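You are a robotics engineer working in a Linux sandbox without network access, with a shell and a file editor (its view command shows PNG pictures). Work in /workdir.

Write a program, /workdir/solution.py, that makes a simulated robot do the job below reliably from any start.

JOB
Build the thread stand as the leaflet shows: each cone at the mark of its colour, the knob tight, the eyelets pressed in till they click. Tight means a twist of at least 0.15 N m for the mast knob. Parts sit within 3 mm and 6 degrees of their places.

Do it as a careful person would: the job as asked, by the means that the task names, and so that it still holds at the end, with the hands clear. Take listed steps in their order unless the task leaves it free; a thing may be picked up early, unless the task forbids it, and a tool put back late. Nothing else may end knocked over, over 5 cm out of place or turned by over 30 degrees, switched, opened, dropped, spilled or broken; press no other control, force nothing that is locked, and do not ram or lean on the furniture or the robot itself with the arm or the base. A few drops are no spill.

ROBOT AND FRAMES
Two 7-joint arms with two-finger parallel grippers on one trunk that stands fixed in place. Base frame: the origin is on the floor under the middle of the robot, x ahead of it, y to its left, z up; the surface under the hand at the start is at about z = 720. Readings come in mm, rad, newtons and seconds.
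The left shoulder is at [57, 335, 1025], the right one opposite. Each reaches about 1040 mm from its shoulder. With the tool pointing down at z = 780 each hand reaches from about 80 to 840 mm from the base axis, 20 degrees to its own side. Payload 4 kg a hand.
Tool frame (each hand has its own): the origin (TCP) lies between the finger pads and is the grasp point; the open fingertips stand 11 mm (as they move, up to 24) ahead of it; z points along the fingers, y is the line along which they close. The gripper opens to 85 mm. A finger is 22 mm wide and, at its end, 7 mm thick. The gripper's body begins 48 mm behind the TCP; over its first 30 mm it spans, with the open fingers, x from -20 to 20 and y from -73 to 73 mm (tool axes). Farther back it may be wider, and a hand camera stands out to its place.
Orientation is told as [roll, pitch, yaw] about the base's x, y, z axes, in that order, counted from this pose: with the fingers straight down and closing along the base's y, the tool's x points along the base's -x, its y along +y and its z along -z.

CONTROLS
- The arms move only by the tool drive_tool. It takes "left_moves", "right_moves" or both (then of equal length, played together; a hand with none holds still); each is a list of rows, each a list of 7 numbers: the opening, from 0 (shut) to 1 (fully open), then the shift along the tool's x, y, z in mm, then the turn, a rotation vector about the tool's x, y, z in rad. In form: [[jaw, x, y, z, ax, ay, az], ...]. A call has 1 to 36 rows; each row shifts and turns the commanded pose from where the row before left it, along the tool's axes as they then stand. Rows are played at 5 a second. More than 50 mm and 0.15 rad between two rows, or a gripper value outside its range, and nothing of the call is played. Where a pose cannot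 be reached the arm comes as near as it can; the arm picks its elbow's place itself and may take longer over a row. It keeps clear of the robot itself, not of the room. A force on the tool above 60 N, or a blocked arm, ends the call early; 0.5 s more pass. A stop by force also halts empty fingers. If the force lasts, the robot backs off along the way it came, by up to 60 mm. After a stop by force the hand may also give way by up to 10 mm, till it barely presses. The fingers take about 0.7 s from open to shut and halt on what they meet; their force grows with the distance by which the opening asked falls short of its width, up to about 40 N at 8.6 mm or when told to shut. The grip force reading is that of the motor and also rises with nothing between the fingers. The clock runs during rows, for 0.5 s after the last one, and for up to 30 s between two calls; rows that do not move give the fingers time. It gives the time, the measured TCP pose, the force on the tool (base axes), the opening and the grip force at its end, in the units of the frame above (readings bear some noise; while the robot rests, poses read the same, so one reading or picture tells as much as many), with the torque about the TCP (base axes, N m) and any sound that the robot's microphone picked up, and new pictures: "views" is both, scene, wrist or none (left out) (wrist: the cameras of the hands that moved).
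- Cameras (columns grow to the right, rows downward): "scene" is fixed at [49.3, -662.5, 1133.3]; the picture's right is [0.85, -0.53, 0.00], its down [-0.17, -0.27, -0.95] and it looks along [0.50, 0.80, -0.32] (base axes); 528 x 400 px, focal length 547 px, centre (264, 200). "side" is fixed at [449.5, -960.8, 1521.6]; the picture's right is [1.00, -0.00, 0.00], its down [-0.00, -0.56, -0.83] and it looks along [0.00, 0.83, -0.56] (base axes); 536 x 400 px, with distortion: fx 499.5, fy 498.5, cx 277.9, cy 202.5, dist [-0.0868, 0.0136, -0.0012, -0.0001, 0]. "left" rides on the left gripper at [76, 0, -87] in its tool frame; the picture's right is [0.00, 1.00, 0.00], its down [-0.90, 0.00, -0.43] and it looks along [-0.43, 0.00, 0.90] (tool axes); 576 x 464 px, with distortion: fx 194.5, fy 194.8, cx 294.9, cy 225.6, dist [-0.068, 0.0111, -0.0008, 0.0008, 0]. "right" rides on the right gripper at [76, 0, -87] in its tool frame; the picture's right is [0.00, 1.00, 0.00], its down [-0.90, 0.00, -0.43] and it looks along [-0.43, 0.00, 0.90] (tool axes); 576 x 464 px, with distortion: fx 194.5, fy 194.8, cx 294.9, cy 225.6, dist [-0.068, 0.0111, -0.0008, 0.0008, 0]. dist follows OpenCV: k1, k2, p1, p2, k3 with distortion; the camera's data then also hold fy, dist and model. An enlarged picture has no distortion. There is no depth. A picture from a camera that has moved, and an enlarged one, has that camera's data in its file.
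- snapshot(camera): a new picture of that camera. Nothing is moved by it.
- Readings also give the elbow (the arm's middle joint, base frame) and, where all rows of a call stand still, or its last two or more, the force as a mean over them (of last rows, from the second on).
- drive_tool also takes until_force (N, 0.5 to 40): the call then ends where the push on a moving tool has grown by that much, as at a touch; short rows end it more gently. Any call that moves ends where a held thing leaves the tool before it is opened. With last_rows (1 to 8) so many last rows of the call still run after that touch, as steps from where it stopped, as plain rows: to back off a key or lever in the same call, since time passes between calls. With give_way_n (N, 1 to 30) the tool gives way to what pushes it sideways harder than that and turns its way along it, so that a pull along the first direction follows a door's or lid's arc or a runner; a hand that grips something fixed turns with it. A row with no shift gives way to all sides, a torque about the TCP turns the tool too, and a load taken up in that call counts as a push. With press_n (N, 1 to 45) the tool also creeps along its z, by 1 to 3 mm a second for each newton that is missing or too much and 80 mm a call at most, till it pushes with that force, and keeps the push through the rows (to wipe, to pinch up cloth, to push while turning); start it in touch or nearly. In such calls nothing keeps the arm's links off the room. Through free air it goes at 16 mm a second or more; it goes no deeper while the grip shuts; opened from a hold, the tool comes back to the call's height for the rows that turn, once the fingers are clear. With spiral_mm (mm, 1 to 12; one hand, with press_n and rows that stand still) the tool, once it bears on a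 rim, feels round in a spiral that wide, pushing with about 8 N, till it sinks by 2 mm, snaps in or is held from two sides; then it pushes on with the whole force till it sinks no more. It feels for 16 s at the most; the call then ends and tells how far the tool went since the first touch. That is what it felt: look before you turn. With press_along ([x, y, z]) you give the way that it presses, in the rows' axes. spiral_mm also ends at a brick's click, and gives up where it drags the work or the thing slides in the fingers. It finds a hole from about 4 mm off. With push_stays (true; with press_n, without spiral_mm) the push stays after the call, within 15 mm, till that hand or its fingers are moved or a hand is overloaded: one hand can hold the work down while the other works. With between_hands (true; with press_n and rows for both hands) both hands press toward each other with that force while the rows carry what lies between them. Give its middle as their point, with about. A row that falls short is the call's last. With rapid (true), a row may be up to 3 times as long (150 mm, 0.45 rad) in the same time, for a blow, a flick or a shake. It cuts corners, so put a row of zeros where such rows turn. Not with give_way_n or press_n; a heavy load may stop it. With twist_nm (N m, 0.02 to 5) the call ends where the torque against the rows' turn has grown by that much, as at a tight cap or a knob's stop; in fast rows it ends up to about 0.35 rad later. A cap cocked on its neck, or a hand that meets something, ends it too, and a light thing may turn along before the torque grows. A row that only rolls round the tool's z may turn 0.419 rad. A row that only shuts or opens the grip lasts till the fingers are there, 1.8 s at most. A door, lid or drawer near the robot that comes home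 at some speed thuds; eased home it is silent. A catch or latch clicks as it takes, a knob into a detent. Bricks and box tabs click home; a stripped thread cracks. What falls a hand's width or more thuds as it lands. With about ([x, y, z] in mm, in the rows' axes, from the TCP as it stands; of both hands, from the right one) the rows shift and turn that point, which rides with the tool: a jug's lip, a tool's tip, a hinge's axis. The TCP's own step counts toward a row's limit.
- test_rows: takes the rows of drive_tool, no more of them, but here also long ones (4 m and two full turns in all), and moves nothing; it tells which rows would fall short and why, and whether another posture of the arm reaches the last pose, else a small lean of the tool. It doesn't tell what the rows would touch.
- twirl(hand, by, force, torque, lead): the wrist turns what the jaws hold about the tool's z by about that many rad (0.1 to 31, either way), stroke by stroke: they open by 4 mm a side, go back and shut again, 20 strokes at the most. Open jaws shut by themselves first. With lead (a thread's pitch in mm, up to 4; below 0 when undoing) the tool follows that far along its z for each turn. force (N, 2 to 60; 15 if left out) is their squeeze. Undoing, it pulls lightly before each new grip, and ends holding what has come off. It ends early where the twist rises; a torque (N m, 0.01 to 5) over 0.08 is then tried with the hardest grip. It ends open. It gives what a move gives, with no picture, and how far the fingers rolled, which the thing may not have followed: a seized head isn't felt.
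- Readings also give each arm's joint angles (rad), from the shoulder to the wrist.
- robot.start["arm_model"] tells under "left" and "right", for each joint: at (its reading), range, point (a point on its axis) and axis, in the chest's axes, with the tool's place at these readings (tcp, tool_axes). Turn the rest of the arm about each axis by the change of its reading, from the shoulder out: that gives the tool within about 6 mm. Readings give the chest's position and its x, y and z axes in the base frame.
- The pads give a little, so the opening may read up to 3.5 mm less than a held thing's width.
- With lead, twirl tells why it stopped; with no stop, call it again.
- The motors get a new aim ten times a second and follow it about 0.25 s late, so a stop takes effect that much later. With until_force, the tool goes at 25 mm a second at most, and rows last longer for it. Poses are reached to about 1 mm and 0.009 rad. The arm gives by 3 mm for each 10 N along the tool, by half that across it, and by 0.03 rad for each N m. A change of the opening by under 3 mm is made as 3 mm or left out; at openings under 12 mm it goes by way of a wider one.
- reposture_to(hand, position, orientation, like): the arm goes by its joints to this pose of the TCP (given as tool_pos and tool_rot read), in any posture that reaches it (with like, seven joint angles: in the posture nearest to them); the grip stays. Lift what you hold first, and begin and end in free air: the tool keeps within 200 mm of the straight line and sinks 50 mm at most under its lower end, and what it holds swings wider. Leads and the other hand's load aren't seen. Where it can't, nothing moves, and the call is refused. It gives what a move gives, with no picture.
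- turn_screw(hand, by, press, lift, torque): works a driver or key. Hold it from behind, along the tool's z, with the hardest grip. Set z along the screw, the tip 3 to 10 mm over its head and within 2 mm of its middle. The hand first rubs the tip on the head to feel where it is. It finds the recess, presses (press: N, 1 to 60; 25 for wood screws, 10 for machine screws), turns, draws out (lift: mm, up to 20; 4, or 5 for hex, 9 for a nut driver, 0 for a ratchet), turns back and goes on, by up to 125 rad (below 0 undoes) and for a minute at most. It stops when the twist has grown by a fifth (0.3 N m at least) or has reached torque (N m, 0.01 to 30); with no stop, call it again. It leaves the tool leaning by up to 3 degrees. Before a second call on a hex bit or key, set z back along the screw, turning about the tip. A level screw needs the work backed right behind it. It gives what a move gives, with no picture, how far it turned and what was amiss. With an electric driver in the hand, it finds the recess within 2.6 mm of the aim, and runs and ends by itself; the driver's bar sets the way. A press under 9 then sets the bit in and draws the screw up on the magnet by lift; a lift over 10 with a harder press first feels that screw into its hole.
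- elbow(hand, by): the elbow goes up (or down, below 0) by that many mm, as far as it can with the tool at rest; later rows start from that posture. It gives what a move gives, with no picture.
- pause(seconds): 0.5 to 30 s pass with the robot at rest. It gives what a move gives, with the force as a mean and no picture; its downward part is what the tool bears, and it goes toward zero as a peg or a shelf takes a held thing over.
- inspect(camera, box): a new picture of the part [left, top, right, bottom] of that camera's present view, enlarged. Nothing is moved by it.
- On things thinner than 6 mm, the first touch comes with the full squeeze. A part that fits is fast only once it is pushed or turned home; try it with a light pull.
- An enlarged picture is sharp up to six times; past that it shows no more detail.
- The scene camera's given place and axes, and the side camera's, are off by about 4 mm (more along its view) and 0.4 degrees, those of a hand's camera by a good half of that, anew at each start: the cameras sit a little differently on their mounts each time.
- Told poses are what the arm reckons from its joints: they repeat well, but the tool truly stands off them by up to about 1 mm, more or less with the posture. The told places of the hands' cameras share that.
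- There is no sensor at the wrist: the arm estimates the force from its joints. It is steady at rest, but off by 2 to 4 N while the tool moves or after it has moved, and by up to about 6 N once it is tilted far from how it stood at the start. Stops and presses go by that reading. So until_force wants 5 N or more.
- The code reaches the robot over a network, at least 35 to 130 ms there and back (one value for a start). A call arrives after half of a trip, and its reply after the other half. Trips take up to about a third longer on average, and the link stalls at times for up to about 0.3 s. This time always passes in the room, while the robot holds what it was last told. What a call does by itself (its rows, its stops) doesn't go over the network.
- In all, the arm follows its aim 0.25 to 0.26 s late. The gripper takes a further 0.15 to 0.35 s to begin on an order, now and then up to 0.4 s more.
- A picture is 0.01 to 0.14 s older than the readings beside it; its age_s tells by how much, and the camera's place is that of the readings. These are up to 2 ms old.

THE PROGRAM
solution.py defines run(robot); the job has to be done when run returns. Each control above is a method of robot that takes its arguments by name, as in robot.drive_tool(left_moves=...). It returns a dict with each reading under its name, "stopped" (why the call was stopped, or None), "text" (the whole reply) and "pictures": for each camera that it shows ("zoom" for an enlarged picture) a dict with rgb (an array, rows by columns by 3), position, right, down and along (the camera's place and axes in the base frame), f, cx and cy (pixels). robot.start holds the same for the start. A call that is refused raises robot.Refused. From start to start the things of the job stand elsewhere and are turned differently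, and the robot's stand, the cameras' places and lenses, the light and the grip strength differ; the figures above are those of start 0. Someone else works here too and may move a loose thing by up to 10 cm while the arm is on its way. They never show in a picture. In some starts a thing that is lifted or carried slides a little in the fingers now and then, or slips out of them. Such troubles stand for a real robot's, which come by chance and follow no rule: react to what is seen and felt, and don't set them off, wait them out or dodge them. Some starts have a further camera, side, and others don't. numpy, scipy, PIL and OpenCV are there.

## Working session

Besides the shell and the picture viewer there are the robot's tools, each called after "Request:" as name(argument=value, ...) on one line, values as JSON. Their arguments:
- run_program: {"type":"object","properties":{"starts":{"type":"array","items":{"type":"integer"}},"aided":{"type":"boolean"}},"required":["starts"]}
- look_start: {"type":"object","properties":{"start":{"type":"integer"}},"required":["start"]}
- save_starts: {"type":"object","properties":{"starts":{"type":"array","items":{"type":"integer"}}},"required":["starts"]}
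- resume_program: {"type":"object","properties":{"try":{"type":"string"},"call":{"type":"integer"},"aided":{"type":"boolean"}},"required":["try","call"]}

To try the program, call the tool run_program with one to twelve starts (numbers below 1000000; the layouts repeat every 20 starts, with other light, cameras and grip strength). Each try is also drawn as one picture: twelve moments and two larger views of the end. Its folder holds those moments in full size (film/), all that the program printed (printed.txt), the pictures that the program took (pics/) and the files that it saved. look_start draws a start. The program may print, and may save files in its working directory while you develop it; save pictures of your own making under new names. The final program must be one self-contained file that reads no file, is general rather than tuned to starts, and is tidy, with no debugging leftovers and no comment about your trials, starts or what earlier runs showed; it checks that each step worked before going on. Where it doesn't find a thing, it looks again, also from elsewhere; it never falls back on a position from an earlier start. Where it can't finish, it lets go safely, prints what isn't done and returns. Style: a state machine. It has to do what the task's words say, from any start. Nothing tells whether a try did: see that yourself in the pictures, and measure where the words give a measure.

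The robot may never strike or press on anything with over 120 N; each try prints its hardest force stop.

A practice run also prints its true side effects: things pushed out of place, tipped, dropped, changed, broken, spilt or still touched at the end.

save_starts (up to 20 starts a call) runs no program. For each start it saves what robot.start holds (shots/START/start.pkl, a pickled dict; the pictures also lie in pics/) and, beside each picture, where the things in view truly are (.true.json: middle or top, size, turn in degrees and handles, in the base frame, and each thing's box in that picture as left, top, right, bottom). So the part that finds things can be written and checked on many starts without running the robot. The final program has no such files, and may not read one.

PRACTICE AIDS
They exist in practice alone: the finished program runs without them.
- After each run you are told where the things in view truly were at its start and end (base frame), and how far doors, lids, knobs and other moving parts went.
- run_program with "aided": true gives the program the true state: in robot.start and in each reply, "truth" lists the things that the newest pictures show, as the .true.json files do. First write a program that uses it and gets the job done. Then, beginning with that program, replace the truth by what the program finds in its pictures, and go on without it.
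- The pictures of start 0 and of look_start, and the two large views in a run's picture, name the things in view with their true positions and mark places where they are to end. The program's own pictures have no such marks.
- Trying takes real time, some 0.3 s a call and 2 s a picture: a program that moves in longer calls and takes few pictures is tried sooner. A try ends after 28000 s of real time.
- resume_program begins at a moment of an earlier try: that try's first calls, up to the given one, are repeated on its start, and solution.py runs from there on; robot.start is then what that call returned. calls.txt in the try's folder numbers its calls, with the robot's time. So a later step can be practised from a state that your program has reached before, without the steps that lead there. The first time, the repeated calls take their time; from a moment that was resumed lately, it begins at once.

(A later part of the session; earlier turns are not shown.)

```bash
cd /workdir/dev; cat p8_job.py
```

```text
# ---------------------------------------------------------------- the job

SEEN = 0.55
PLACE_TOLERANCE = 3.0
KNOB_TWIST = 0.3
EYELET_PUSHES = (24.0, 30.0, 36.0)
MOST_TROUBLES, MOST_DETOURS = 8, 6


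class Step:
    """One part of the leaflet: its kind, the step whose part it goes on, and its seat on that part.

    entry is the height over the seat at which it first meets its host, and gap how much
    higher it is held to be lined up. thing is the part once it is there.
    """

    def __init__(self, kind, host, seat, entry, gap=15.0):
        self.kind, self.host, self.seat, self.entry, self.gap = kind, host, seat, entry, gap
        self.thing, self.done = None, False
        self.troubles, self.detours, self.sought = 0, 0, []

    @property
    def target(self):
        return self.host.thing.pose @ self.seat


def leaflet_steps(base, colours, guide_arm):
    footing = Step(base.kind, None, Pose(), 0)
    footing.thing = base
    on_pad = PLATE + PAD_HEIGHT
    steps = [Step(PAD, footing, Pose((0, y, PLATE)), SPINDLE_TOP - PLATE) for y in ROWS]
    steps += [Step(kind, footing, Pose((0, y, on_pad)), SPINDLE_TOP - on_pad)
              for kind, y in zip([HOLDER] * 3 + [CONES[colour] for colour in colours], ROWS * 2)]
    lower = Step(LOWER_MAST, footing, Pose((SOCKET_X, 0, PLATE)), SOCKET_TOP - PLATE, 25)
    coupler = Step(COUPLER, lower, Pose((0, 0, 89.5)), 30.5, 35)
    upper = Step(UPPER_MAST, coupler, Pose((0, 0, 34.3)), 29.7)
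    arm = Step(guide_arm, upper, Pose((0, 0, 110)), 31.5, 12)
    # Until the knob is tight, the guide arm sags on the mast.
    knob = Step(KNOB, arm, Pose((0.3, 0, 20), turn((0, deg(1.5), 0))), 11.5, 12)
    return steps + [lower, coupler, upper, arm, knob] + [Step(EYELET, arm, Pose((-SOCKET_X, y, 0.8)), 9.2) for y in ROWS]


class Screwing:
    """The hand on the knob: its angle about the screw, between first and last, and the knob's height."""

    def __init__(self, move):
        hand = self.hand = move.hand
        self.seat = hand.pose @ hand.seen.inverse() @ move.target
        self.grasp, self.regrasp = hand.hold.inverse(), move.grasp
        self.angle = self.middle = (move.target.inverse() @ hand.held).yaw
        self.height = min(move.height, THREAD_START)
        self.first, self.last = self.limit(0.05), self.limit(-0.05)
        if self.first - self.last < 0.6:
            raise Trouble("there is no room to turn the knob")

    def tool(self, angle):
        return self.seat @ Pose.upright(UP * max(self.height, 0), angle) @ self.grasp

    def limit(self, step):
        arm, angle = self.hand.arm, self.angle
        while True:
            tool = self.tool(angle + step)
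            if arm.slack(tool) < -2 or np.sign(step) * arm.side * (arm.winding(tool) - np.pi) > deg(160):
                return angle
            angle += step

    def swing_to(self, end):
        """Opens the fingers and turns them round the knob."""
        self.hand.open_to(KNOB.width + 15)
        self.grasp = self.regrasp
        angles = np.linspace(self.angle, end, int(abs(end - self.angle) / 0.4) + 2)
        self.hand.go([self.tool(angle) for angle in angles])
        self.angle = end

    def make_room(self):
        """At the end of a stroke, opens the fingers, turns back and grips again."""
        if self.height < -2.5 * THREAD_PITCH:
            raise Trouble("the knob does not get tight")
        if self.angle - self.last < 0.07:
            self.swing_to(self.first)
            self.hand.open_to(KNOB.width - 12)
            if not -5 < self.hand.opening - KNOB.width < 4:
                raise Trouble("the knob is not in the fingers")

    def turn_to(self, end, step, **options):
        """Turns clockwise and follows the thread down; gives the reason if it was stopped."""
        start, height, poses = self.angle, self.height, []
        for angle in np.linspace(start, end, int((start - end) / step) + 2)[1:]:
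            self.height = height - (start - angle) * THREAD_PITCH / (2 * np.pi)
            poses.append(self.tool(angle))
        stopped = self.hand.follow(poses, **options)
        reached = (self.seat.inverse() @ self.hand.aim @ self.grasp.inverse()).yaw
        self.angle = (start + end) / 2 + wrap(reached - (start + end) / 2)
        self.height = height - (start - self.angle) * THREAD_PITCH / (2 * np.pi)
        return stopped


class Job:
    """The state machine. Each state is a method that does its piece of work and gives the next state."""

    def __init__(self, robot):
        readings = dict(robot.start)
        self.robot = robot
        self.hands = [Hand(robot, name, readings) for name in SIDE]
        self.scene = Scene()
        self.uncalibrated, self.overview = list(self.hands), []
        self.colours, self.steps = THREADS, []
        self.step = self.move = self.screwing = self.missing = None
        self.troubles, self.reviews = 0, 0
        # Why the job was given up, and the states that then end it, each taking over if the one before fails.
        self.verdict, self.ways_out = None, [self.recover, self.abandon, self.report]

    @property
    def enough(self):
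        """The share of a part's outline that has to show; less is asked after each trouble."""
        return SEEN - 0.02 * self.step.troubles

    def run(self):
        state = self.wake
        while state:
            try:
                state = state()
            except (Trouble, self.robot.Refused) as trouble:
                state = self.after_trouble(trouble)

    def after_trouble(self, trouble):
        tally = self.step or self
        tally.troubles += 1
        if isinstance(trouble, Dropped):
            thing, last = self.move.thing, self.move.hand.held
            thing.put(last.raised(TABLE - last(thing.kind.corners)[:, 2].min()))
        if not self.verdict and tally.troubles <= MOST_TROUBLES:
            return self.recover
        self.verdict = self.verdict or str(trouble)
        return self.ways_out.pop(0)

    # -- getting to know the table

    def wake(self):
        for hand in self.hands:
            here = hand.pose.p
            hand.follow([Pose.tool((*here[:2], max(here[2], 1040)), 0), Pose.tool(hand.rest.p, 0)])
            hand.unwind(hand.rest)
        return self.find_base

    def find_base(self):
        scene, views = self.scene, []
        scene.things.clear()
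        for x, y in ((450, 60), (560, 120), (380, -60)):
            for hand in self.uncalibrated or self.hands:
                self.travel(hand, hand.camera_over(vec(x, hand.side * y), 1030, hand.side * deg(80)))
                views.append(hand.look())
                chart = Chart(views, (250, -350), (850, 350))
                for colours in itertools.permutations(THREADS):
                    kind = base_kind(colours)
                    for merit, pose in scene.spot(chart, kind, turns_of(kind, 0, deg(42)), tries=1):
                        if merit > FOUND:
                            self.colours, scene.base = colours, scene.add(kind, pose)
                            return self.calibrate if self.uncalibrated else self.survey
        raise Trouble("the base was not found")

    def calibrate(self):
        """Finds how one hand's camera truly sits, from four views of the base."""
        hand, base, views, mounts = self.uncalibrated[0], self.scene.base, [], []
        for yaw, height in ((110, 980), (200, 880), (110, 850), (20, 880)):
            self.travel(hand, hand.arm.within_reach(Pose.tool(base.pose((-35, 0, height - TABLE)), hand.side * deg(yaw))))
            views.append(hand.look(base.points))
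            mounts.append((hand.pose.inverse() @ views[-1].told).p)
            if refit(views[-1:], base.kind, base.pose, on_table(base.kind, base.pose), 12, [])[1] < 0.3:
                raise Trouble("the base is not where it was")
        hand.lens.mount.p = (mounts[1] + mounts[3]) / 2
        pose, support = fit(views, base.kind.model, base.pose, on_table(base.kind, base.pose), 8.0, lens=hand.lens)
        if support < 0.55:
            hand.lens.error = Pose()
            raise Trouble("the views of the base do not agree")
        base.pose = pose
        self.uncalibrated.remove(hand)
        self.overview += self.look_round(hand)
        return self.calibrate if self.uncalibrated else self.survey

    def survey(self):
        """Finds the table's edges, the leaflet, the rack and the loose parts."""
        scene = self.scene
        views, self.overview = self.overview or [v for hand in self.hands for v in self.look_round(hand)], []
        chart = self.table_chart(views)
        scene.room = Thing(ROOM, likeliest(chart.guesses(ROOM, turns_of(ROOM, 0, deg(6), deg(1)), 1), ROOM))
        scene.add(LEAFLET, likeliest(chart.guesses(LEAFLET, turns_of(LEAFLET, 0, deg(9), deg(1.5)), 1), LEAFLET))
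        scene.rack = scene.add(RACK, likeliest(scene.spot(chart, rack_with(RACK_PLACES), turns_of(RACK), tries=4), RACK))
        for kind, place in RACK_PLACES:
            scene.add(kind, scene.rack.pose @ Pose(place), scene.rack)
        guide_arm = guide_arm_kind(self.colours)
        wanted = [guide_arm, *CONES.values(), PAD, PAD, PAD, HOLDER, HOLDER, HOLDER, KNOB, COUPLER]
        for again in (False, True):
            if again and wanted:
                chart = self.table_chart([v for hand in self.hands for v in self.look_round(hand, 50.0)])
            for kind in dict.fromkeys(wanted):
                for merit, pose in scene.spot(chart, kind, turns_of(kind), tries=wanted.count(kind) + 3):
                    if merit > FOUND and kind in wanted and scene.has_room(kind, pose, scene.solids()):
                        scene.add(kind, pose)
                        wanted.remove(kind)
        if wanted:
            raise Trouble(f"the {wanted[0].name} was not found")
        self.steps = leaflet_steps(scene.base, self.colours, guide_arm)
        return self.choose

    # -- fetching one part

    def choose(self):
        """Plans the next part's way. Parts of one shape belong to one step of the leaflet and go on in any order."""
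        if self.missing:
            return self.search
        waiting = [step for step in self.steps if not step.done]
        if not waiting:
            return self.review
        waiting = [step for step in waiting if step.kind.is_shaped_like(waiting[0].kind)]
        for planner, step in itertools.product((self.plan_to_seat, self.plan_to_table), waiting):
            cost, move, start = min((planner(step, thing) for thing in self.parts_for(step)), key=lambda plan: plan[0])
            if move:
                self.step, self.move, move.thing.pose = step, move, start
                move.swings = step.kind.period > np.pi or start.tilt > deg(25)
                return self.approach
        step, parts = waiting[0], self.parts_for(waiting[0])
        self.step, self.move, self.missing = step, None, parts[step.troubles % len(parts)]
        raise Trouble(f"the {step.kind.name} cannot be reached")

    def parts_for(self, step):
        placed = [other.thing for other in self.steps]
        return [step.thing] if step.thing else [t for t in self.scene.things if t.kind is step.kind and t not in placed]

    def plan_to_seat(self, step, thing):
        """The cost of the easiest move that takes a part to its seat, that move, and the part's pose at its start."""
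        kind = thing.kind
        starts = [thing.pose @ same for same in kind.symmetries if (thing.pose @ same).tilt < deg(25)]
        spins = [same for same in kind.symmetries if same.tilt < 1]
        yaws = (0, np.pi) if kind.period > np.pi else (0,)
        grasps = [grasp_from_above(kind, yaw, deg(lean)) for lean in (0, -8, 8, -16, 16, -24, 24) for yaw in yaws]
        if not starts:
            return np.inf, None, None
        ends = [step.target @ spin for spin in spins]
        cost, hand, grasp, i, j = best_grip(self.hands, kind, grasps, starts, ends, step.entry + step.gap,
                                            self.scene.obstacles(thing), 7 if kind is KNOB else 1)
        if cost == np.inf:
            return cost, None, None
        if step.thing:
            i = int(np.argmin([start.distance(ends[j]) for start in starts]))
        move = Move(hand, thing, spins[j] @ grasp, step.seat, step.host.thing, step.entry, step.gap)
        return cost, move, starts[i] @ spins[j].inverse()

    def plan_to_table(self, step, thing):
        """Like plan_to_seat, for a move to a free place.

        A lying part is stood up or, failing that, laid where it can be stood up from. A standing
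        part is put where both hands reach it.
        """
        kind, pose, best = thing.kind, thing.pose, (np.inf, None, None)
        if thing is step.thing or step.detours >= MOST_DETOURS:
            return best
        if not kind.period and 0.1 < pose.tilt < 3:
            pose = pose @ Pose.upright((0, 0, 0), np.arctan2(pose.R[2, 1], pose.R[2, 0]))
        starts = [pose @ same for same in kind.symmetries if abs((pose @ same).R[2, 1]) < 0.25]
        stands = any(start.tilt < deg(25) for start in starts)
        places = self.scene.free_places(thing, thing.middle * (1, 0, 1) if stands else thing.middle)
        solids, sides = self.scene.obstacles(thing), {round(start.R[2, 0], 1): start for start in starts}.values()
        for rest in kind.rests[:1] if stands else sorted(kind.rests, key=lambda rest: rest.tilt):
            extra = 4 * (1 + step.detours) * np.degrees(rest.tilt)
            ends = self.scene.layings(thing, rest, places) if extra < best[0] else []
            if stands or 0.1 < rest.tilt < 2:
                ends = [end for end in ends
                        if sum(can_take(hand, kind, rest, end, solids) for hand in self.hands) > stands]
            for side in (side for side in sides if ends and rest.tilt < side.tilt + 0.5):
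                alike = [start for start in starts if np.linalg.norm(start.R[2] - side.R[2]) < 0.15]
                grasps = grasps_between(kind, side, rest)
                cost, hand, grasp, i, j = best_grip(self.hands, kind, grasps, alike, ends, 15.0, solids)
                if cost + extra < best[0]:
                    best = (cost + extra, Move(hand, thing, grasp, ends[j], rest=rest), alike[i])
        return best

    def approach(self):
        move, scene = self.move, self.scene
        hand, thing, kind = move.hand, move.thing, move.thing.kind
        tool = thing.pose @ move.grasp
        rise = min(clear_rise(kind, thing.pose, tool) + 17, hand.arm.headroom(tool))
        hand.open_to(kind.width + FINGER_ROOM)
        self.travel(hand, tool.raised(rise))
        view = hand.look(thing.points, 14)
        pose, support = refit([view], kind, thing.pose, on_table(kind, thing.pose), 12, scene.solids(thing))
        if support < self.enough:
            raise Trouble(f"the {kind.name} is not where it was")
        shift, thing.pose = np.linalg.norm(pose.p - thing.pose.p), pose
        self.missing = self.moved_neighbour(hand.look(), thing)
        return self.choose if self.missing or shift > 6 else self.grip
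< truncated lines 294-439 >
... force):
        """Goes down from a pose, as the mast and the arm give, till the held part bears a force."""
        hand, axis, depth = self.move.hand, self.move.axis, 0.0
        for _ in range(9):
            short = force - hand.force @ axis
            if short < 1.5:
                return
            depth += np.clip(0.55 * short, 2, 12)
            if hand.follow([rest.moved(-axis * depth)], 3.0):
                return
            hand.pause()

    def is_fast(self):
        """Tries the held part with a light pull: whether the guide arm comes along."""
        move, hand, arm = self.move, self.move.hand, self.move.host
        hand.pause()
        self.sight(hand, arm)
        rest, before, seat = hand.aim, hand.seen, move.target.p
        fast = bool(hand.shift(move.axis * 6, 1.5, until_force=9))
        if not fast:
            view = hand.look(arm.points, 12)
            move.thing.pose = hand.held
            ways = leeway((0, 0, 0), (0.02, 0.02, 0.02), lever=arm.pose.p - seat)
            stayed, came = (fit([view], arm.kind.model, pose, ways, 3.0, self.scene.solids(arm))[1]
                            for pose in (arm.pose, hand.seen @ before.inverse() @ arm.pose))
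            fast = came > stayed
        hand.follow([rest], 2.0)
        return fast

    def let_go(self):
        move, hand = self.move, self.move.hand
        thing, kind = move.thing, move.thing.kind
        if not move.host:
            thing.put(move.target.moved((hand.held.p - move.target.p) * (1, 1, 0)))
            self.step.detours += 1
        hand.open_to(kind.width + FINGER_ROOM)
        hand.rise(max(clear_rise(kind, thing.pose, hand.aim), move.entry if kind.period > np.pi else 0) + 17)
        return self.finish if self.verdict else self.check if move.host else self.choose

    def check(self):
        """Looks whether the part stays at its place with the hand off it."""
        step, self.step.thing = self.step, None
        if not self.seated(self.move.hand, self.move.thing):
            raise Trouble(f"the {step.kind.name} is not at its place")
        step.done = True
        return self.choose

    def seated(self, hand, thing):
        """Looks whether a part is at the present step's place, and notes it there if so."""
        step, kind, base = self.step, thing.kind, self.scene.base
        host = step.host.thing
        if kind in (KNOB, EYELET):
            self.sight(hand, host)
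        place = base.pose @ SAGGING_ARM if host.kind is UPPER_MAST else step.target
        sway = 0.5 if host is base else 3.0
        view = hand.look(place(kind.corners), 14)
        ways = leeway((sway, sway, 2), (0.01 * sway, 0.01 * sway, 0.02 if kind.period else 0))
        for height in (0, THREAD_START) if kind is KNOB else (0,):
            pose, support = refit([view], kind, place.raised(height), ways, 4 * sway, self.scene.solids(thing))
            high = pose.p[2] - place.p[2]
            if support >= self.enough and abs(high - height) <= PLACE_TOLERANCE:
                thing.put(pose.raised(0 if kind is KNOB else -high), host)
                step.thing = thing
                return True
        return False

    # -- when something is amiss

    def recover(self):
        """Gets the hands empty and clear."""
        for hand in self.hands:
            hand.aim = hand.pose
            if hand.load and not any(hand.load is step.thing for step in self.steps):
                return self.set_down
            if hand.pose.distance(hand.rest) > 15:
                self.withdraw(hand)
        if self.verdict:
            return self.report
        if not self.steps:
            return self.find_base
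        self.missing = self.missing or (self.move and self.move.thing)
        return self.choose

    def withdraw(self, hand):
        """Takes a hand to its rest; by its joints, from high up, if it cannot get there in straight lines."""
        near = [self.move.thing] if self.move else []
        hand.open_to(max([hand.opening] + [thing.kind.width for thing in near]) + FINGER_ROOM)
        hand.rise(50.0)
        try:
            hand.go(route(hand, hand.rest, self.scene.obstacles(*near)))
        except Trouble:
            hand.rise(hand.rest.p[2] + 60 - hand.aim.p[2])
        hand.unwind(hand.rest)

    def set_down(self):
        """Plans to put the held part on a free place of the table."""
        move, scene = self.move, self.scene
        hand, thing, solids = move.hand, move.thing, scene.obstacles(move.thing)
        hand.rise(min(SPINDLE_TOP, max(move.entry + move.gap - move.height, 0)))
        thing.put(hand.held)
        places = [place for place in scene.free_places(thing, thing.middle)
                  if np.linalg.norm((place - move.target.p)[:2]) > 60]
        ends = scene.layings(thing, move.rest, places)
        costs = [strain(hand, end @ move.grasp, 40.0, thing.kind.width + FINGER_ROOM, solids) for end in ends]
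        if min(costs, default=np.inf) == np.inf:
            return self.abandon
        self.move = Move(hand, thing, move.grasp, ends[int(np.argmin(costs))], gap=25.0, rest=move.rest)
        self.move.swings = move.swings
        return self.carry

    def abandon(self):
        """The last resort: lowers a held part where it is till it touches, and lets go."""
        for hand in self.hands:
            if hand.load:
                thing, hand.aim = hand.load, hand.pose
                hand.shift(UP * (TABLE - 2 - hand.held(thing.kind.corners)[:, 2].min()), 5.0, until_force=7)
                thing.put(hand.held)
                hand.open_to(hand.opening + FINGER_ROOM)
                hand.rise(thing.kind.height + 20)
        return self.recover

    def search(self):
        """Looks for a part at its seat, then round the place where it was last known, and then all over the table."""
        thing, step = self.missing, self.step
        place = vec(*thing.middle[:2], TABLE)
        if thing is step.thing:
            step.thing, step.done = None, False
        if thing.kind is step.kind and np.linalg.norm((step.target.p - place)[:2]) < 80:
            hand = self.nearest_hand(place)
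            if self.hover(hand, step.target.p, step.target.p[2] + thing.kind.height + 45) and self.seated(hand, thing):
                step.done, self.missing = thing.kind not in (KNOB, EYELET), None
                return self.choose
        views = self.look_near(place)
        if not self.find(thing, Chart(views, place - 200, place + 200)):
            views += [view for hand in self.hands for view in self.look_round(hand, 15.0 * (step.troubles % 4))]
            # A part that is not needed yet is sought again when its turn comes.
            if not self.find(thing, self.table_chart(views)) and thing.kind is step.kind:
                raise Trouble(f"the {thing.kind.name} was not found")
        self.missing = None
        return self.choose

    def find(self, thing, chart):
        """Looks closely at the places where a chart may show a part; tells whether it is at one of them."""
        scene, kind = self.scene, thing.kind
        there = [anchor for anchor in (scene.base, scene.rack) if scene.follow_up(chart, anchor)]
        if thing is scene.base:
            return thing in there
        guesses, reach = self.guesses(thing, chart), np.linalg.norm(kind.corners - kind.middle, axis=1).max() + 15
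        best = (0.0, None, None)
        for _ in range(4):
            if guesses and best[0] < 0.72:
                guess = guesses[0]
                views = self.look_near(guess.middle, drum((reach, -20), (reach, 20)) + guess.middle)
                pose, support = scene.identify(views, thing, guess.pose)
                if support > best[0]:
                    best = (support, pose, guess.host if pose.distance(guess.pose) < 15 else None)
                guesses = [other for other in guesses if np.linalg.norm((other.middle - guess.middle)[:2]) > 20]
        if best[0] >= self.enough:
            thing.put(*best[1:])
        return best[0] >= self.enough

    def guesses(self, thing, chart):
        """Where a chart may show a part, the likeliest first: in the rack, on a spindle, or anywhere."""
        scene, kind = self.scene, thing.kind
        taken = [other.seat.p for other in scene.things if other.host is scene.rack and other is not thing]
        seats = [(scene.rack.pose @ Pose(place), scene.rack) for other, place in RACK_PLACES
                 if other is kind and all(np.linalg.norm(p - place) > 15 for p in taken)]
        seats += [(step.target, None) for step in self.steps
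                  if step.kind.is_shaped_like(kind) and step.host.thing is scene.base and not step.thing]
        found = [(fit(chart.views, kind.model, seat, on_table(kind, seat, 1.0), 4.0, scene.solids(thing))[1], seat, host)
                 for seat, host in seats]
        for level, poses in itertools.product((0, PLATE, RACK_TOP), lies_of(kind)):
            poses = [pose.raised(level) for pose in poses]
            found += [(merit, pose, None) for merit, pose in scene.spot(chart, kind, poses, thing, tries=3)]
        found.sort(key=lambda entry: np.linalg.norm(entry[1].p - thing.pose.p) / 2000 - entry[0])
        return [Thing(kind, pose, host) for merit, pose, host in found if merit > 0.3]

    # -- the end

    def review(self):
        """Looks over the finished stand."""
        scene = self.scene
        self.reviews += 1
        views = self.look_near(scene.base.pose((-40, 0, 0)), np.vstack([step.thing.points for step in self.steps]))
        for step in self.steps if self.reviews < 3 else []:
            thing, solids = step.thing, scene.solids(step.thing)
            if max(shown(view, thing.kind, thing.pose, solids) for view in views) > 0.5:
                pose, support = refit(views, thing.kind, thing.pose, leeway((3, 3, 1), (0.03, 0.03, 0.03)), 12, solids)
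                if support < 0.3:
                    self.step, self.missing = step, thing
                    return self.search
                thing.pose = pose
        return self.finish

    def finish(self):
        for hand in self.hands:
            self.travel(hand, hand.rest)
        return self.report

    def report(self):
        undone = [step.kind.name for step in self.steps if not step.done] if self.steps else ["all parts"]
        if undone:
            print(f"Not finished, because {self.verdict}. Not in place: {', '.join(undone)}.")
        else:
            print("The thread stand is built.")

    # -- looking

    def nearest_hand(self, place):
        return min(self.hands, key=lambda hand: np.linalg.norm(hand.arm.shoulder - place))

    def hover(self, hand, place, height):
        """Brings the camera over a place, or as near to that as is clear; False if it cannot."""
        solids, body = self.scene.obstacles(), hand_shape(round(hand.opening))[1]
        for rise, yaw in itertools.product((0, 40, 80), (90, 40, 140)):
            tool = hand.camera_over(place, height + rise, hand.side * deg(yaw))
            if strain(hand, tool, 0, hand.opening, []) < np.inf and gap(solids, tool(body), CLEARANCE) >= CLEARANCE:
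                self.travel(hand, tool)
                return True
        return False

    def look_round(self, hand, aside=0.0):
        """Whole views of one hand's side of the table."""
        return [hand.look() for x, y in ((-170, 40), (-170, 260), (60, 260))
                if self.hover(hand, self.scene.base.pose.p + vec(x + aside, hand.side * (y + aside)), 960)]

    def look_near(self, place, points=None):
        """Enlarged views of the table round a place."""
        hand, middle = self.nearest_hand(place), self.scene.base.pose.p
        points = circle(160, 0, count=8) + place if points is None else points
        # The hand stays over the part of the table that was surveyed.
        place = np.clip(place, middle - (250, 290, 0), middle + (120, 290, 0))
        return [hand.look(points) for x, y in ((10, 60), (-90, 10), (-10, -70))
                if self.hover(hand, place + vec(x, hand.side * y), 960)]

    def table_chart(self, views):
        middle = self.scene.base.pose.p
        return Chart(views, middle - (380, 480, 0), middle + (380, 480, 0))

    def sight(self, hand, host):
        """Looks where the base, or a part of the swaying mast, is now; False if it is not there."""
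        kind = host.kind
        if hand.load:
            hand.load.pose = hand.held
        if host is self.scene.base:
            points, ways = block(118, 200, PLATE, SPINDLE_TOP, 10), on_table(kind, host.pose, 2.0)
        else:
            points = np.maximum(kind.corners, (-np.inf, -np.inf, kind.height - 60))
            lever = host.pose.p - self.scene.base.pose((SOCKET_X, 0, 80))
            ways = np.vstack([leeway((0, 0, 0), (0.02, 0.02, 0), lever=lever), leeway((1, 1, 0), (0.015, 0.015, 0.03))])
        view, solids = hand.look(host.pose(points), 12), self.scene.solids(host)
        if shown(view, kind, host.pose, solids) < 0.08:
            return True
        pose, support = refit([view], kind, host.pose, ways, 12, solids)
        if support >= self.enough:
            host.pose = pose
        return support >= self.enough

    def check_hold(self):
        """Looks how the part has shifted in the fingers: it may slide down, and swing if it hangs to one side."""
        move, hand, kind = self.move, self.move.hand, self.move.thing.kind
        view = hand.look(hand.held(kind.corners), 12)
        closing, pivot = view.tool.R[:, 1], view.tool((0, 0, 15))
        axes = np.column_stack([np.cross(closing, UP), closing, UP])

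        def fitted(part):
            ways = leeway((0.3 * move.swings, 0.5, 3), (0.008, 0.04 * move.swings, 0.008), axes, part.p - pivot)
            return fit([view], kind.shaded, part, ways, 4.0)

        part, support = fitted(hand.held)
        if support < 0.65:
            guesses = [(Pose(pivot, turn(closing * deg(swing))) @ hand.held.moved(-pivot)).raised(-slide)
                       for slide in range(0, 21, 2) for swing in (range(-30, 31, 4) if move.swings else [0])]
            guess = max(guesses, key=lambda pose: slide_to_match([view], kind.shaded, pose, 0.3)[0])
            shifted, better = fitted(guess)
            if better > support + 0.15:
                part, support = shifted, better
        if support >= 0.3:
            hand.hold = view.tool.inverse() @ part
        elif move.host:
            raise Trouble(f"the {kind.name} is askew in the fingers")

    # -- moving

    def travel(self, hand, goal):
        for other in self.hands:
            if other is not hand and other.aim.distance(other.rest) > 15:
                other.go(route(other, other.rest, self.scene.obstacles()))
        hand.go(route(hand, goal, self.scene.obstacles(hand.load)))


def likeliest(found, kind):
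    if not found:
        raise Trouble(f"the {kind.name} was not found")
    return found[0][1]


def run(robot):
    Job(robot).run()
```

```bash
cd /workdir/dev; sed -n 290,442p p8_job.py
```

```text
            raise Trouble(f"the {kind.name} is not where it was")
        shift, thing.pose = np.linalg.norm(pose.p - thing.pose.p), pose
        self.missing = self.moved_neighbour(hand.look(), thing)
        return self.choose if self.missing or shift > 6 else self.grip

    def moved_neighbour(self, view, thing):
        """A loose part near another that the view does not show at its place, and that was not yet sought."""
        for other in self.scene.things:
            loose = other.host is None and other.kind.width and other not in [thing, *self.step.sought]
            if loose and view.scale(other.pose.p) > 0.6 and np.linalg.norm(other.pose.p - thing.pose.p) < 220:
                solids, ways = self.scene.solids(other), on_table(other.kind, other.pose, 2.0)
                if shown(view, other.kind, other.pose, solids) > 0.7:
                    if fit([view], other.kind.model, other.pose, ways, 4.0, solids)[1] < 0.3:
                        self.step.sought.append(other)
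                        return other
        return None

    def grip(self):
        move = self.move
        hand, thing, kind = move.hand, move.thing, move.thing.kind
        tool = thing.pose @ move.grasp
        way = [tool.raised(hand.seen.p[2] - tool.p[2]), tool.raised(3)]
        if hand.follow([pose @ hand.bias.inverse() for pose in way], 5.0, until_force=7):
            raise Trouble(f"the hand met something over the {kind.name}")
        hand.settle(tool, within=0.8)
        hand.open_to(kind.width - 12)
        hand.pause()
        if not -5 < hand.opening - kind.width < 4:
            raise Trouble(f"the {kind.name} is not in the fingers")
        # The fingers centre and square the part; along them it stays where it was.
        off = hand.seen.inverse() @ thing.pose @ move.grasp
        hand.hold = Pose(off.p * (1, 0, 1), turn(turn_vector(off.R) * (0, 1, 0))) @ move.grasp.inverse()
        hand.load, hand.span = thing, hand.opening
        if thing is self.step.thing:
            return self.fasten
        thing.put(hand.held)
        hand.rise(SPINDLE_TOP)
        return self.carry

    def carry(self):
        move, hand = self.move, self.move.hand
        goal = move.over(move.entry + move.gap)
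        if move.host and move.host.kind is UPPER_MAST:
            # From straight above, the guide arm would hide the mast.
            goal = goal.moved(vec(0, 40 * hand.side))
        self.travel(hand, goal)
        return self.line_up

    def line_up(self):
        move, hand = self.move, self.move.hand
        for _ in range(3):
            self.check_hold()
            if move.host and not self.sight(hand, move.host):
                return self.follow_base
            goal = move.over(move.entry + move.gap)
            if hand.seen.distance(goal) < 6:
                break
            hand.settle(goal, hand.hold.p, 2.0)
        return self.insert

    def follow_base(self):
        """The part's host is not where it was: looks whether the base has been moved."""
        base, before = self.scene.base, self.scene.base.pose
        if self.scene.follow_up(self.table_chart([self.move.hand.look()]), base) and base.pose.distance(before) > 10:
            return self.carry
        self.missing = base
        raise Trouble(f"the {self.move.host.kind.name} is not where it was")

    def insert(self):
        move, hand, kind = self.move, self.move.hand, self.move.thing.kind
        if not hand.follow([move.over(move.entry + 3) @ hand.bias.inverse()], 5.0, until_force=7):
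            hand.settle(move.over(move.entry + 3), hand.hold.p, 0.4 if move.host else 1.5)
        if not move.host:
            hand.shift(UP * (-2 - move.height), 1.5, until_force=7)
            return self.let_go
        return self.lower

    def lower(self):
        """Slides the part down to its seat; where it catches on the way, it is wiggled free."""
        move, hand, kind = self.move, self.move.hand, self.move.thing.kind
        # A pad is let go just over the plate, where the palm is still clear of the spindle.
        top, end = move.height, {PAD: 1.5, KNOB: THREAD_START - 2, EYELET: 0.5}.get(kind, -3.0)
        depths = [*np.arange(1.0, min(top - end, 9)), top - end]
        hand.follow([hand.aim.moved(-move.axis * depth) for depth in depths], 2.5, until_force=7)
        self.step.thing = move.thing
        hand.pause()
        if kind is EYELET:
            self.sight(hand, move.host)
        if move.height < max(end, 0) + 3 or (kind is KNOB and self.is_fast()):
            move.thing.put(hand.held, move.host)
            return self.fasten
        if top - move.height < 1.5:
            return self.try_again
        pressed = hand.aim.moved(-move.axis * 1.5)
        hand.follow([pressed.moved(aside) for aside in circle(1.0, 0, count=8)] + [pressed])
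        hand.pause()
        hand.aim = hand.pose
        return self.lower

    def try_again(self):
        """The part stands on a rim: it is lifted and lined up anew."""
        move, self.step.thing = self.move, None
        move.hand.shift(move.axis * (move.entry + move.gap - move.height), 8.0)
        if move.misses + 1 == len(RETRIES):
            raise Trouble(f"the {move.thing.kind.name} does not go in")
        move.misses += 1
        return self.line_up

    def fasten(self):
        if self.step.kind is KNOB:
            self.screwing = Screwing(self.move)
            return self.run_down
        return self.press if self.step.kind is EYELET else self.let_go

    def run_down(self):
        """Turns the knob by one stroke of the wrist, or till it meets the guide arm."""
        screwing = self.screwing
        screwing.make_room()
        if screwing.turn_to(screwing.last, 0.4 if screwing.height > 1.6 * THREAD_PITCH else 0.11, twist_nm=0.25):
            return self.tighten
        return self.run_down

    def tighten(self):
        """Turns the knob on in small steps till the twist on the resting hand is enough."""
        screwing, move, twists = self.screwing, self.move, []
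        while len(twists) < (15 if screwing.height < THREAD_PITCH else 4) or np.mean(twists[-4:]) > 0.15:
            move.hand.pause()
            twists.append(move.hand.torque @ move.axis)
            if len(twists) >= 3 and min(twists[-3:]) >= KNOB_TWIST:
                move.thing.put(move.target, move.host)
                screwing.swing_to(screwing.middle)
                return self.let_go
            if twists[-1] < KNOB_TWIST:
                screwing.make_room()
                screwing.turn_to(screwing.angle - 0.06, 0.1)
        return self.run_down

    def press(self):
        """Presses the eyelet home, harder each time till it is fast."""
        move, hand = self.move, self.move.hand
        rest = hand.aim.moved(-move.axis * max(move.height, 0))
        for force in EYELET_PUSHES:
            self.push(rest, force)
            hand.follow([rest], 5.0)
            if self.is_fast():
                move.thing.put(move.target, move.host)
                return self.let_go
        raise Trouble("the eyelet does not go home")

    def push(self, rest, force):
        """Goes down from a pose, as the mast and the arm give, till the held part bears a force."""
        hand, axis, depth = self.move.hand, self.move.axis, 0.0
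        for _ in range(9):
```

```bash
cd /workdir/dev; cat p6_scene.py; cat mock.py; cat x5.py
```

```text
class Thing:
    """A thing of some kind, where it was last seen. It moves with the thing that it sits on."""

    def __init__(self, kind, pose, host=None):
        self.kind, self.host = kind, host
        self.pose = pose

    @property
    def pose(self):
        return self.host.pose @ self.seat if self.host else self.seat

    @pose.setter
    def pose(self, pose):
        self.seat = self.host.pose.inverse() @ pose if self.host else pose

    @property
    def points(self):
        return self.pose(self.kind.corners)

    @property
    def middle(self):
        return self.pose(self.kind.middle)

    def put(self, pose, host=None):
        self.host = host
        self.pose = pose

    def rides_on(self, other):
        return self.host is not None and (self.host is other or self.host.rides_on(other))

    def solids(self):
        return solids_of(self.kind.model, self.pose)


class Scene:
    """Everything that is known to stand on the table."""

    def __init__(self):
        self.things = []
        self.base = self.rack = self.room = None

    def add(self, kind, pose, host=None):
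        self.things.append(Thing(kind, pose, host))
        return self.things[-1]

    def solids(self, *without):
        return [solid for thing in self.things if thing not in without for solid in thing.solids()]

    def obstacles(self, *without):
        return self.solids(*without) + (self.room.solids() if self.room else [])

    def has_room(self, kind, pose, others):
        """Whether a thing could be there: on the table or on another thing, and not inside one."""
        points = pose(kind.skin)
        if self.room and abs(self.room.pose.inverse()(points.mean(0))[0]) > TABLE_DEPTH / 2 - 5:
            return False
        low = points[points[:, 2] < points[:, 2].min() + 8]
        borne = low[:, 2].min() < TABLE + 3 or gap(others, low - UP * 4, 1.0) < 0
        return borne and gap(others, points, 1.0) > -5 and gap(others, low.mean(0, keepdims=True), 2.0) > 1

    def spot(self, chart, kind, poses, *without, tries=10):
        """Where the chart's pictures show things of a kind: merits and poses, the best first."""
        found, others = [], self.solids(*without)
        for score, guess in chart.guesses(kind, poses, 200):
            if len(found) < tries and self.has_room(kind, guess, others):
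                views = [view for view in chart.views if view.scale(guess.p) > 0.3]
                pose, support = match(views, kind, guess, 6 + kind.height / 8, others)
                found.append((float(np.sqrt(score * support)), pose))
        return sorted(found, key=lambda entry: -entry[0])

    def identify(self, views, thing, guess):
        """How close views show a part that rests somehow near a guessed pose: its pose and the support for it."""
        kind, solids = thing.kind, self.solids(thing)
        place, levels = guess(kind.middle), {TABLE, round(guess(kind.corners)[:, 2].min())}

        def likeliest(poses, count):
            trials = [slide_to_match(views, kind.model, pose, 10 + kind.height / 6, solids) for pose in poses]
            return [pose for score, pose in sorted(trials, key=lambda trial: -trial[0])[:count]]

        def best(fits):
            return max([(guess, 0.0)] + [entry for entry in fits if self.has_room(kind, entry[0], solids)],
                       key=lambda entry: entry[1] + 0.05 * (entry[0].tilt < 0.1))

        poses = likeliest([pose.moved(vec(*(place - pose(kind.middle))[:2], level))
                           for level in levels for poses in lies_of(kind) for pose in poses], 4)
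        found = best(fit(views, kind.model, pose, on_table(kind, pose), 6.0, solids) for pose in [guess, *poses])
        if found[1] >= 0.7:
            return found
        # It may lie propped on something.
        fits = []
        for pose in likeliest([tipped(kind, pose, deg(angle)) for pose in poses for angle in (-30, -15, 0, 15, 30)], 4):
            for reach in (12.0, 6.0):
                ways = leeway((4, 4, 8), (0.15, 0.15, 0.15), lever=pose.p - pose(kind.middle))
                pose, support = fit(views, kind.model, pose, ways, reach, solids)
            fits.append((pose, support - 0.08))
        return best([found, *fits])

    def follow_up(self, chart, anchor):
        """Finds the base or the rack in a chart, with what it carries; tells whether it is there."""
        riders = [thing for thing in self.things if thing.rides_on(anchor)]
        kind = rack_with([(t.kind, t.seat.p) for t in riders]) if anchor is self.rack else anchor.kind
        hiding = self.solids(anchor, *riders) if anchor is self.rack else self.solids(anchor)
        if fit(chart.views, kind.model, anchor.pose, on_table(kind, anchor.pose, 1.0), 3.0, hiding)[1] > 0.5:
            return True
        found = [entry for pose in turns_of(kind, anchor.pose.yaw, deg(32), deg(8)) if probes(kind, pose)
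                 for entry in self.spot(chart, kind, [pose], anchor, *riders, tries=1)]
        merit, pose = max(found, key=lambda entry: entry[0], default=(0, None))
        if merit > FOUND:
            anchor.pose = pose
        return merit > FOUND

    def free_places(self, thing, near):
        """Places on the table with room for a part and the hand round it; the roomy ones near a point first."""
        taken = np.vstack([other.pose(other.kind.skin[::3]) for other in self.things if other is not thing])
        grid = np.array([vec(x, y, TABLE) for x in np.arange(-TABLE_DEPTH / 2 + 60, TABLE_DEPTH / 2 - 60, 20)
                         for y in range(-320, 321, 20)]) + vec(self.room.pose.p[0], self.base.pose.p[1])
        room = KDTree(taken[:, :2]).query(grid[:, :2])[0] - np.linalg.norm(thing.kind.corners[:, :2], axis=1).max()
        places = []
        for i in np.argsort(np.linalg.norm(grid - near, axis=1) / 10 - np.minimum(room, 90)):
            if room[i] > 20 and all(np.linalg.norm(grid[i] - place) > 70 for place in places):
                places.append(grid[i])
        return places[:10]

    def layings(self, thing, rest, places):
        """The poses in which a part, resting in a certain way, fits on some places."""
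        others, poses = self.solids(thing), []
        for place, yaw in itertools.product(places, np.arange(0, 6.2, deg(30))):
            pose = Pose.upright(place, yaw) @ rest
            if gap(others, pose(thing.kind.corners), 15.0) >= 15:
                poses.append(pose)
        return poses


def match(views, kind, guess, radius, solids, ways=None):
    """Fits a thing whose place is known within a radius, and its turn roughly."""
    yaws = (-8, -4, 0, 4, 8)
    if abs(guess.R[2, 2]) > 0.95:
        yaws = {0: [0], np.pi / 2: range(-30, 46, 15)}.get(kind.period, yaws)
    trials = [slide_to_match(views, kind.model, guess.nudged(np.r_[0, 0, 0, UP * deg(yaw)]), radius, solids)
              for yaw in yaws]
    best = max(trials, key=lambda trial: trial[0])[1]
    return fit(views, kind.model, best, on_table(kind, best) if ways is None else ways, 4.0, solids)


def refit(views, kind, pose, ways, radius, solids):
    """Fits a thing where it should be; if the pictures do not bear that out, within a radius."""
    found = fit(views, kind.model, pose, ways, 4.0, solids)
    if found[1] < 0.7:
        found = max(found, match(views, kind, pose, radius, solids, ways), key=lambda entry: entry[1])
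    return found


def shown(view, kind, pose, solids):
    """The share of a thing's outline that a view should show."""
    return Edges(view, kind.model, pose, solids).share


def gap(solids, points, limit):
    low, high = points.min(0) - limit, points.max(0) + limit
    return min([limit] + [s.gap(points, limit) for s in solids if np.all(s.low < high) and np.all(s.high > low)])

# kinematic mock: flow, planner and routes on the true layouts
import sys,pickle,glob,json,time
exec(open('/workdir/solution.py').read())
src=open('/workdir/dev/tools.py').read()
exec(src[src.index('def truths'):src.index('def bgr')]); exec(src[src.index('def basepose'):src.index('def ortho')]); exec(src[src.index('GUIDE_ARM='):])
np.set_printoptions(suppress=True,linewidth=200,precision=1)
MOUNT=Pose([75.6,0,-86.4],np.array([[0,1,0],[-.9028,0,-.43],[-.43,0,.9028]]).T)
class R:
    class Refused(Exception): pass
    def __init__(s,n):
        s.start=pickle.load(open(f'/workdir/shots/{n}/start.pkl','rb')); s.t=0; s.calls=0; s.pics=0; s.job=None; s.minslack=99
        s.P={h:Pose(s.start[h+'_tool_pos'],Rotation.from_euler('xyz',s.start[h+'_tool_rot']).as_matrix()@TOOL_DOWN) for h in SIDE}; s.w={h:85. for h in SIDE}
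    def reply(s,stopped=None):
        s.calls+=1; r=dict(stopped=stopped,text='',time_s=s.t)
        for h in SIDE:
            r[h+'_tool_pos']=s.P[h].p; r[h+'_tool_rot']=Rotation.from_matrix(s.P[h].R@TOOL_DOWN).as_euler('xyz'); r[h+'_width']=s.w[h]; r[h+'_force']=[0,0,40]; r[h+'_ft_torque']=[0,0,.4]
        return r
    def drive_tool(s,left_moves=None,right_moves=None,**o):
        h='left' if left_moves else 'right'; rows=left_moves or right_moves; assert len(rows)<=36
        if o.get('until_force')==9: return s.reply('force')
        for r in rows:
            r=np.array(r); pure=np.abs(r[[1,2,4,5]]).max()<1e-5
            assert np.linalg.norm(r[1:4])<=50 and np.linalg.norm(r[4:])<=(.419 if pure else .15),r
            s.P[h]=s.P[h]@Pose(r[1:4],turn(r[4:])); s.t+=.2
            if s.job: s.minslack=min(s.minslack,[x for x in s.job.hands if x.name==h][0].arm.slack(s.P[h]))
        m=s.job and s.job.move; w=rows[-1][0]*85
        s.w[h]=max(w,m.thing.kind.width) if m and m.hand.name==h else w; s.t+=.5
        return s.reply('twist' if 'twist_nm' in o and s.job.screwing.height<0 else None)
    def pause(s,seconds): s.t+=seconds; return s.reply()
    def reposture_to(s,hand,position,orientation,like): s.P[hand]=Pose(position,Rotation.from_euler('xyz',orientation).as_matrix()@TOOL_DOWN); s.t+=3; return s.reply()
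    def pic(s,h):
        c=s.P[h]@MOUNT; s.pics+=1; s.t+=.5
        return dict(rgb=np.zeros((464,576,3),np.uint8),position=c.p,right=c.R[:,0],down=c.R[:,1],along=c.R[:,2],f=194,cx=290,cy=228)
    def snapshot(s,camera): return dict(pictures={camera:s.pic(camera)})
    def inspect(s,camera,box): return dict(pictures={'zoom':s.pic(camera)})
def fit(views,model,pose,*a,**k): return pose,1.
def setup(job,n):
    sc=job.scene; b=basepose(n); sc.base=sc.add(base_kind(THREADS),b); T=truths(n); job.uncalibrated=[]
    sc.add(LEAFLET,Pose(b.p+(105,0,0))); sc.room=Thing(ROOM,Pose((b.p[0]+10,0,720)))
    lm,um=[[truepose(t) for t in T if t['name']==k][0] for k in('lower mast','threaded mast')]; y=np.arctan2(*(um.p-lm.p)[1::-1])
    sc.rack=sc.add(RACK,Pose.upright(vec(*lm.p[:2],720)-111.5*heading(y),y))
    for k,p in RACK_PLACES: sc.add(k,sc.rack.pose@Pose(p),sc.rack)
    for t in T:
        k=KINDS.get(t['name'])
        if k and k not in(EYELET,LOWER_MAST,UPPER_MAST):
            p=truepose(t); p.p[2]=720; sc.add(k,p)
    job.steps=leaflet_steps(sc.base,THREADS,GUIDE_ARM); return job.choose
def main(n,hook=None,verbose=False):
    r=R(n); job=Job(r); r.job=job; job.find_base=lambda: setup(job,n); out=[]; t0=time.time(); worst=[0,'']
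    hook and hook(job,r,out)
    ap=job.approach; at=job.after_trouble
    def approach():
        m=job.move; l=[round(np.degrees(np.pi-(p@m.grasp).tilt)) for p in(m.thing.pose,m.target)]
        out.append(m.thing.kind.name[:3]+m.hand.name[0].upper()+(f'{l}' if any(l) else '')+('' if m.host else 'T')); return ap()
    def after(t): out.append(f'!{t}!'); return at(t)
    job.approach=approach; job.after_trouble=after
    for name in 'choose carry approach review'.split():
        def w(f,name=name):
            def g():
                t=time.time()
                try: return f()
                finally:
                    if time.time()-t>worst[0]: worst[:]=round(time.time()-t,1),name
            return g
        setattr(job,name,w(getattr(job,name)))
    job.run(); print(n,' '.join(out),f'sim {r.t:.0f} calls {r.calls} pics {r.pics} slack {r.minslack:.0f} cpu {time.time()-t0:.0f}',worst,flush=True)
if __name__=='__main__':
    for n in sys.argv[1:]: main(int(n))

# drop experiment
_leaflet=leaflet_steps
def leaflet_steps(base,colours,guide_arm):
    S=_leaflet(base,colours,guide_arm); foot=S[0].host
    order=globals().get('ORDER') or [6,3,9,10,13,14,11,7,4,15,12]
    S=[S[i] for i in order]
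    for s in S:
        s.dropped=False; s.mine=None
        if s.host is not foot: s.host=foot; s.seat=Pose((SOCKET_X,0,130))
    return S
_carry=Job.carry; _approach=Job.approach; RNG=[]; RESULT=[]
def _c(self):
    step,move=self.step,self.move; hand=move.hand
    if step.dropped or not move.host: return _carry(self)
    step.dropped=True
    if not RNG: RNG.append(np.random.default_rng(int(self.scene.base.pose.p[0]*100)))
    rng=RNG[0]; step.mine=move.thing
    hand.rise(20.0)
    place=self.scene.free_places(move.thing,move.thing.middle)[rng.integers(3)]+vec(*rng.normal(0,15,2))
    here=hand.aim; yaw=here.yaw; lean=deg(rng.uniform(25,40))*(-1 if (here.R[:,0]@heading(hand.arm.bearing(place)))<0 else 1)
    goal=Pose.tool(vec(*place[:2],TABLE+step.kind.grip+rng.uniform(40,80)),yaw)@Pose(R=turn((0,lean,0)))
    if strain(hand,goal,20,40,[])<np.inf: self.travel(hand,goal)
    hand.pause()
    say('  DROP',step.kind.name,ps(hand.held))
    hand.jaw=min(1,(step.kind.width+20)/85); hand.load=None
    hand.play([np.zeros(6)]); hand.pause(2)
    raise Dropped('test drop')
Job.carry=_c
def _ap(self):
    step,move=self.step,self.move
    if step.dropped and move.host:
        h=move.hand; t=move.thing; tool=t.pose@move.grasp
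        r=_approach(self)
        if r!=self.grip: return r
        say('  UPRIGHT',step.kind.name,ps(t.pose),'troubles',step.troubles,'detours',step.detours); RESULT.append(f'{step.kind.name}:{step.troubles}/{step.detours}')
        step.done=True; step.thing=t; return self.choose
    return _approach(self)
Job.approach=_ap
_choose=Job.choose; _parts=Job.parts_for
Job.parts_for=lambda self,step: [step.mine] if step.mine else _parts(self,step)
def _ch(self):
    step=next((s for s in self.steps if not s.done),None)
    if step is None: print(RESULT); return self.finish
    if step.troubles>=4:
        say('  FAILED',step.kind.name); RESULT.append(f'{step.kind.name}:FAILED'); step.done=True; step.thing=step.mine; self.missing=None; return self.choose
    every=self.steps; self.steps=[s for s in every if s.done or s is step]
    try: return _choose(self)
    finally: self.steps=every
Job.choose=_ch
```

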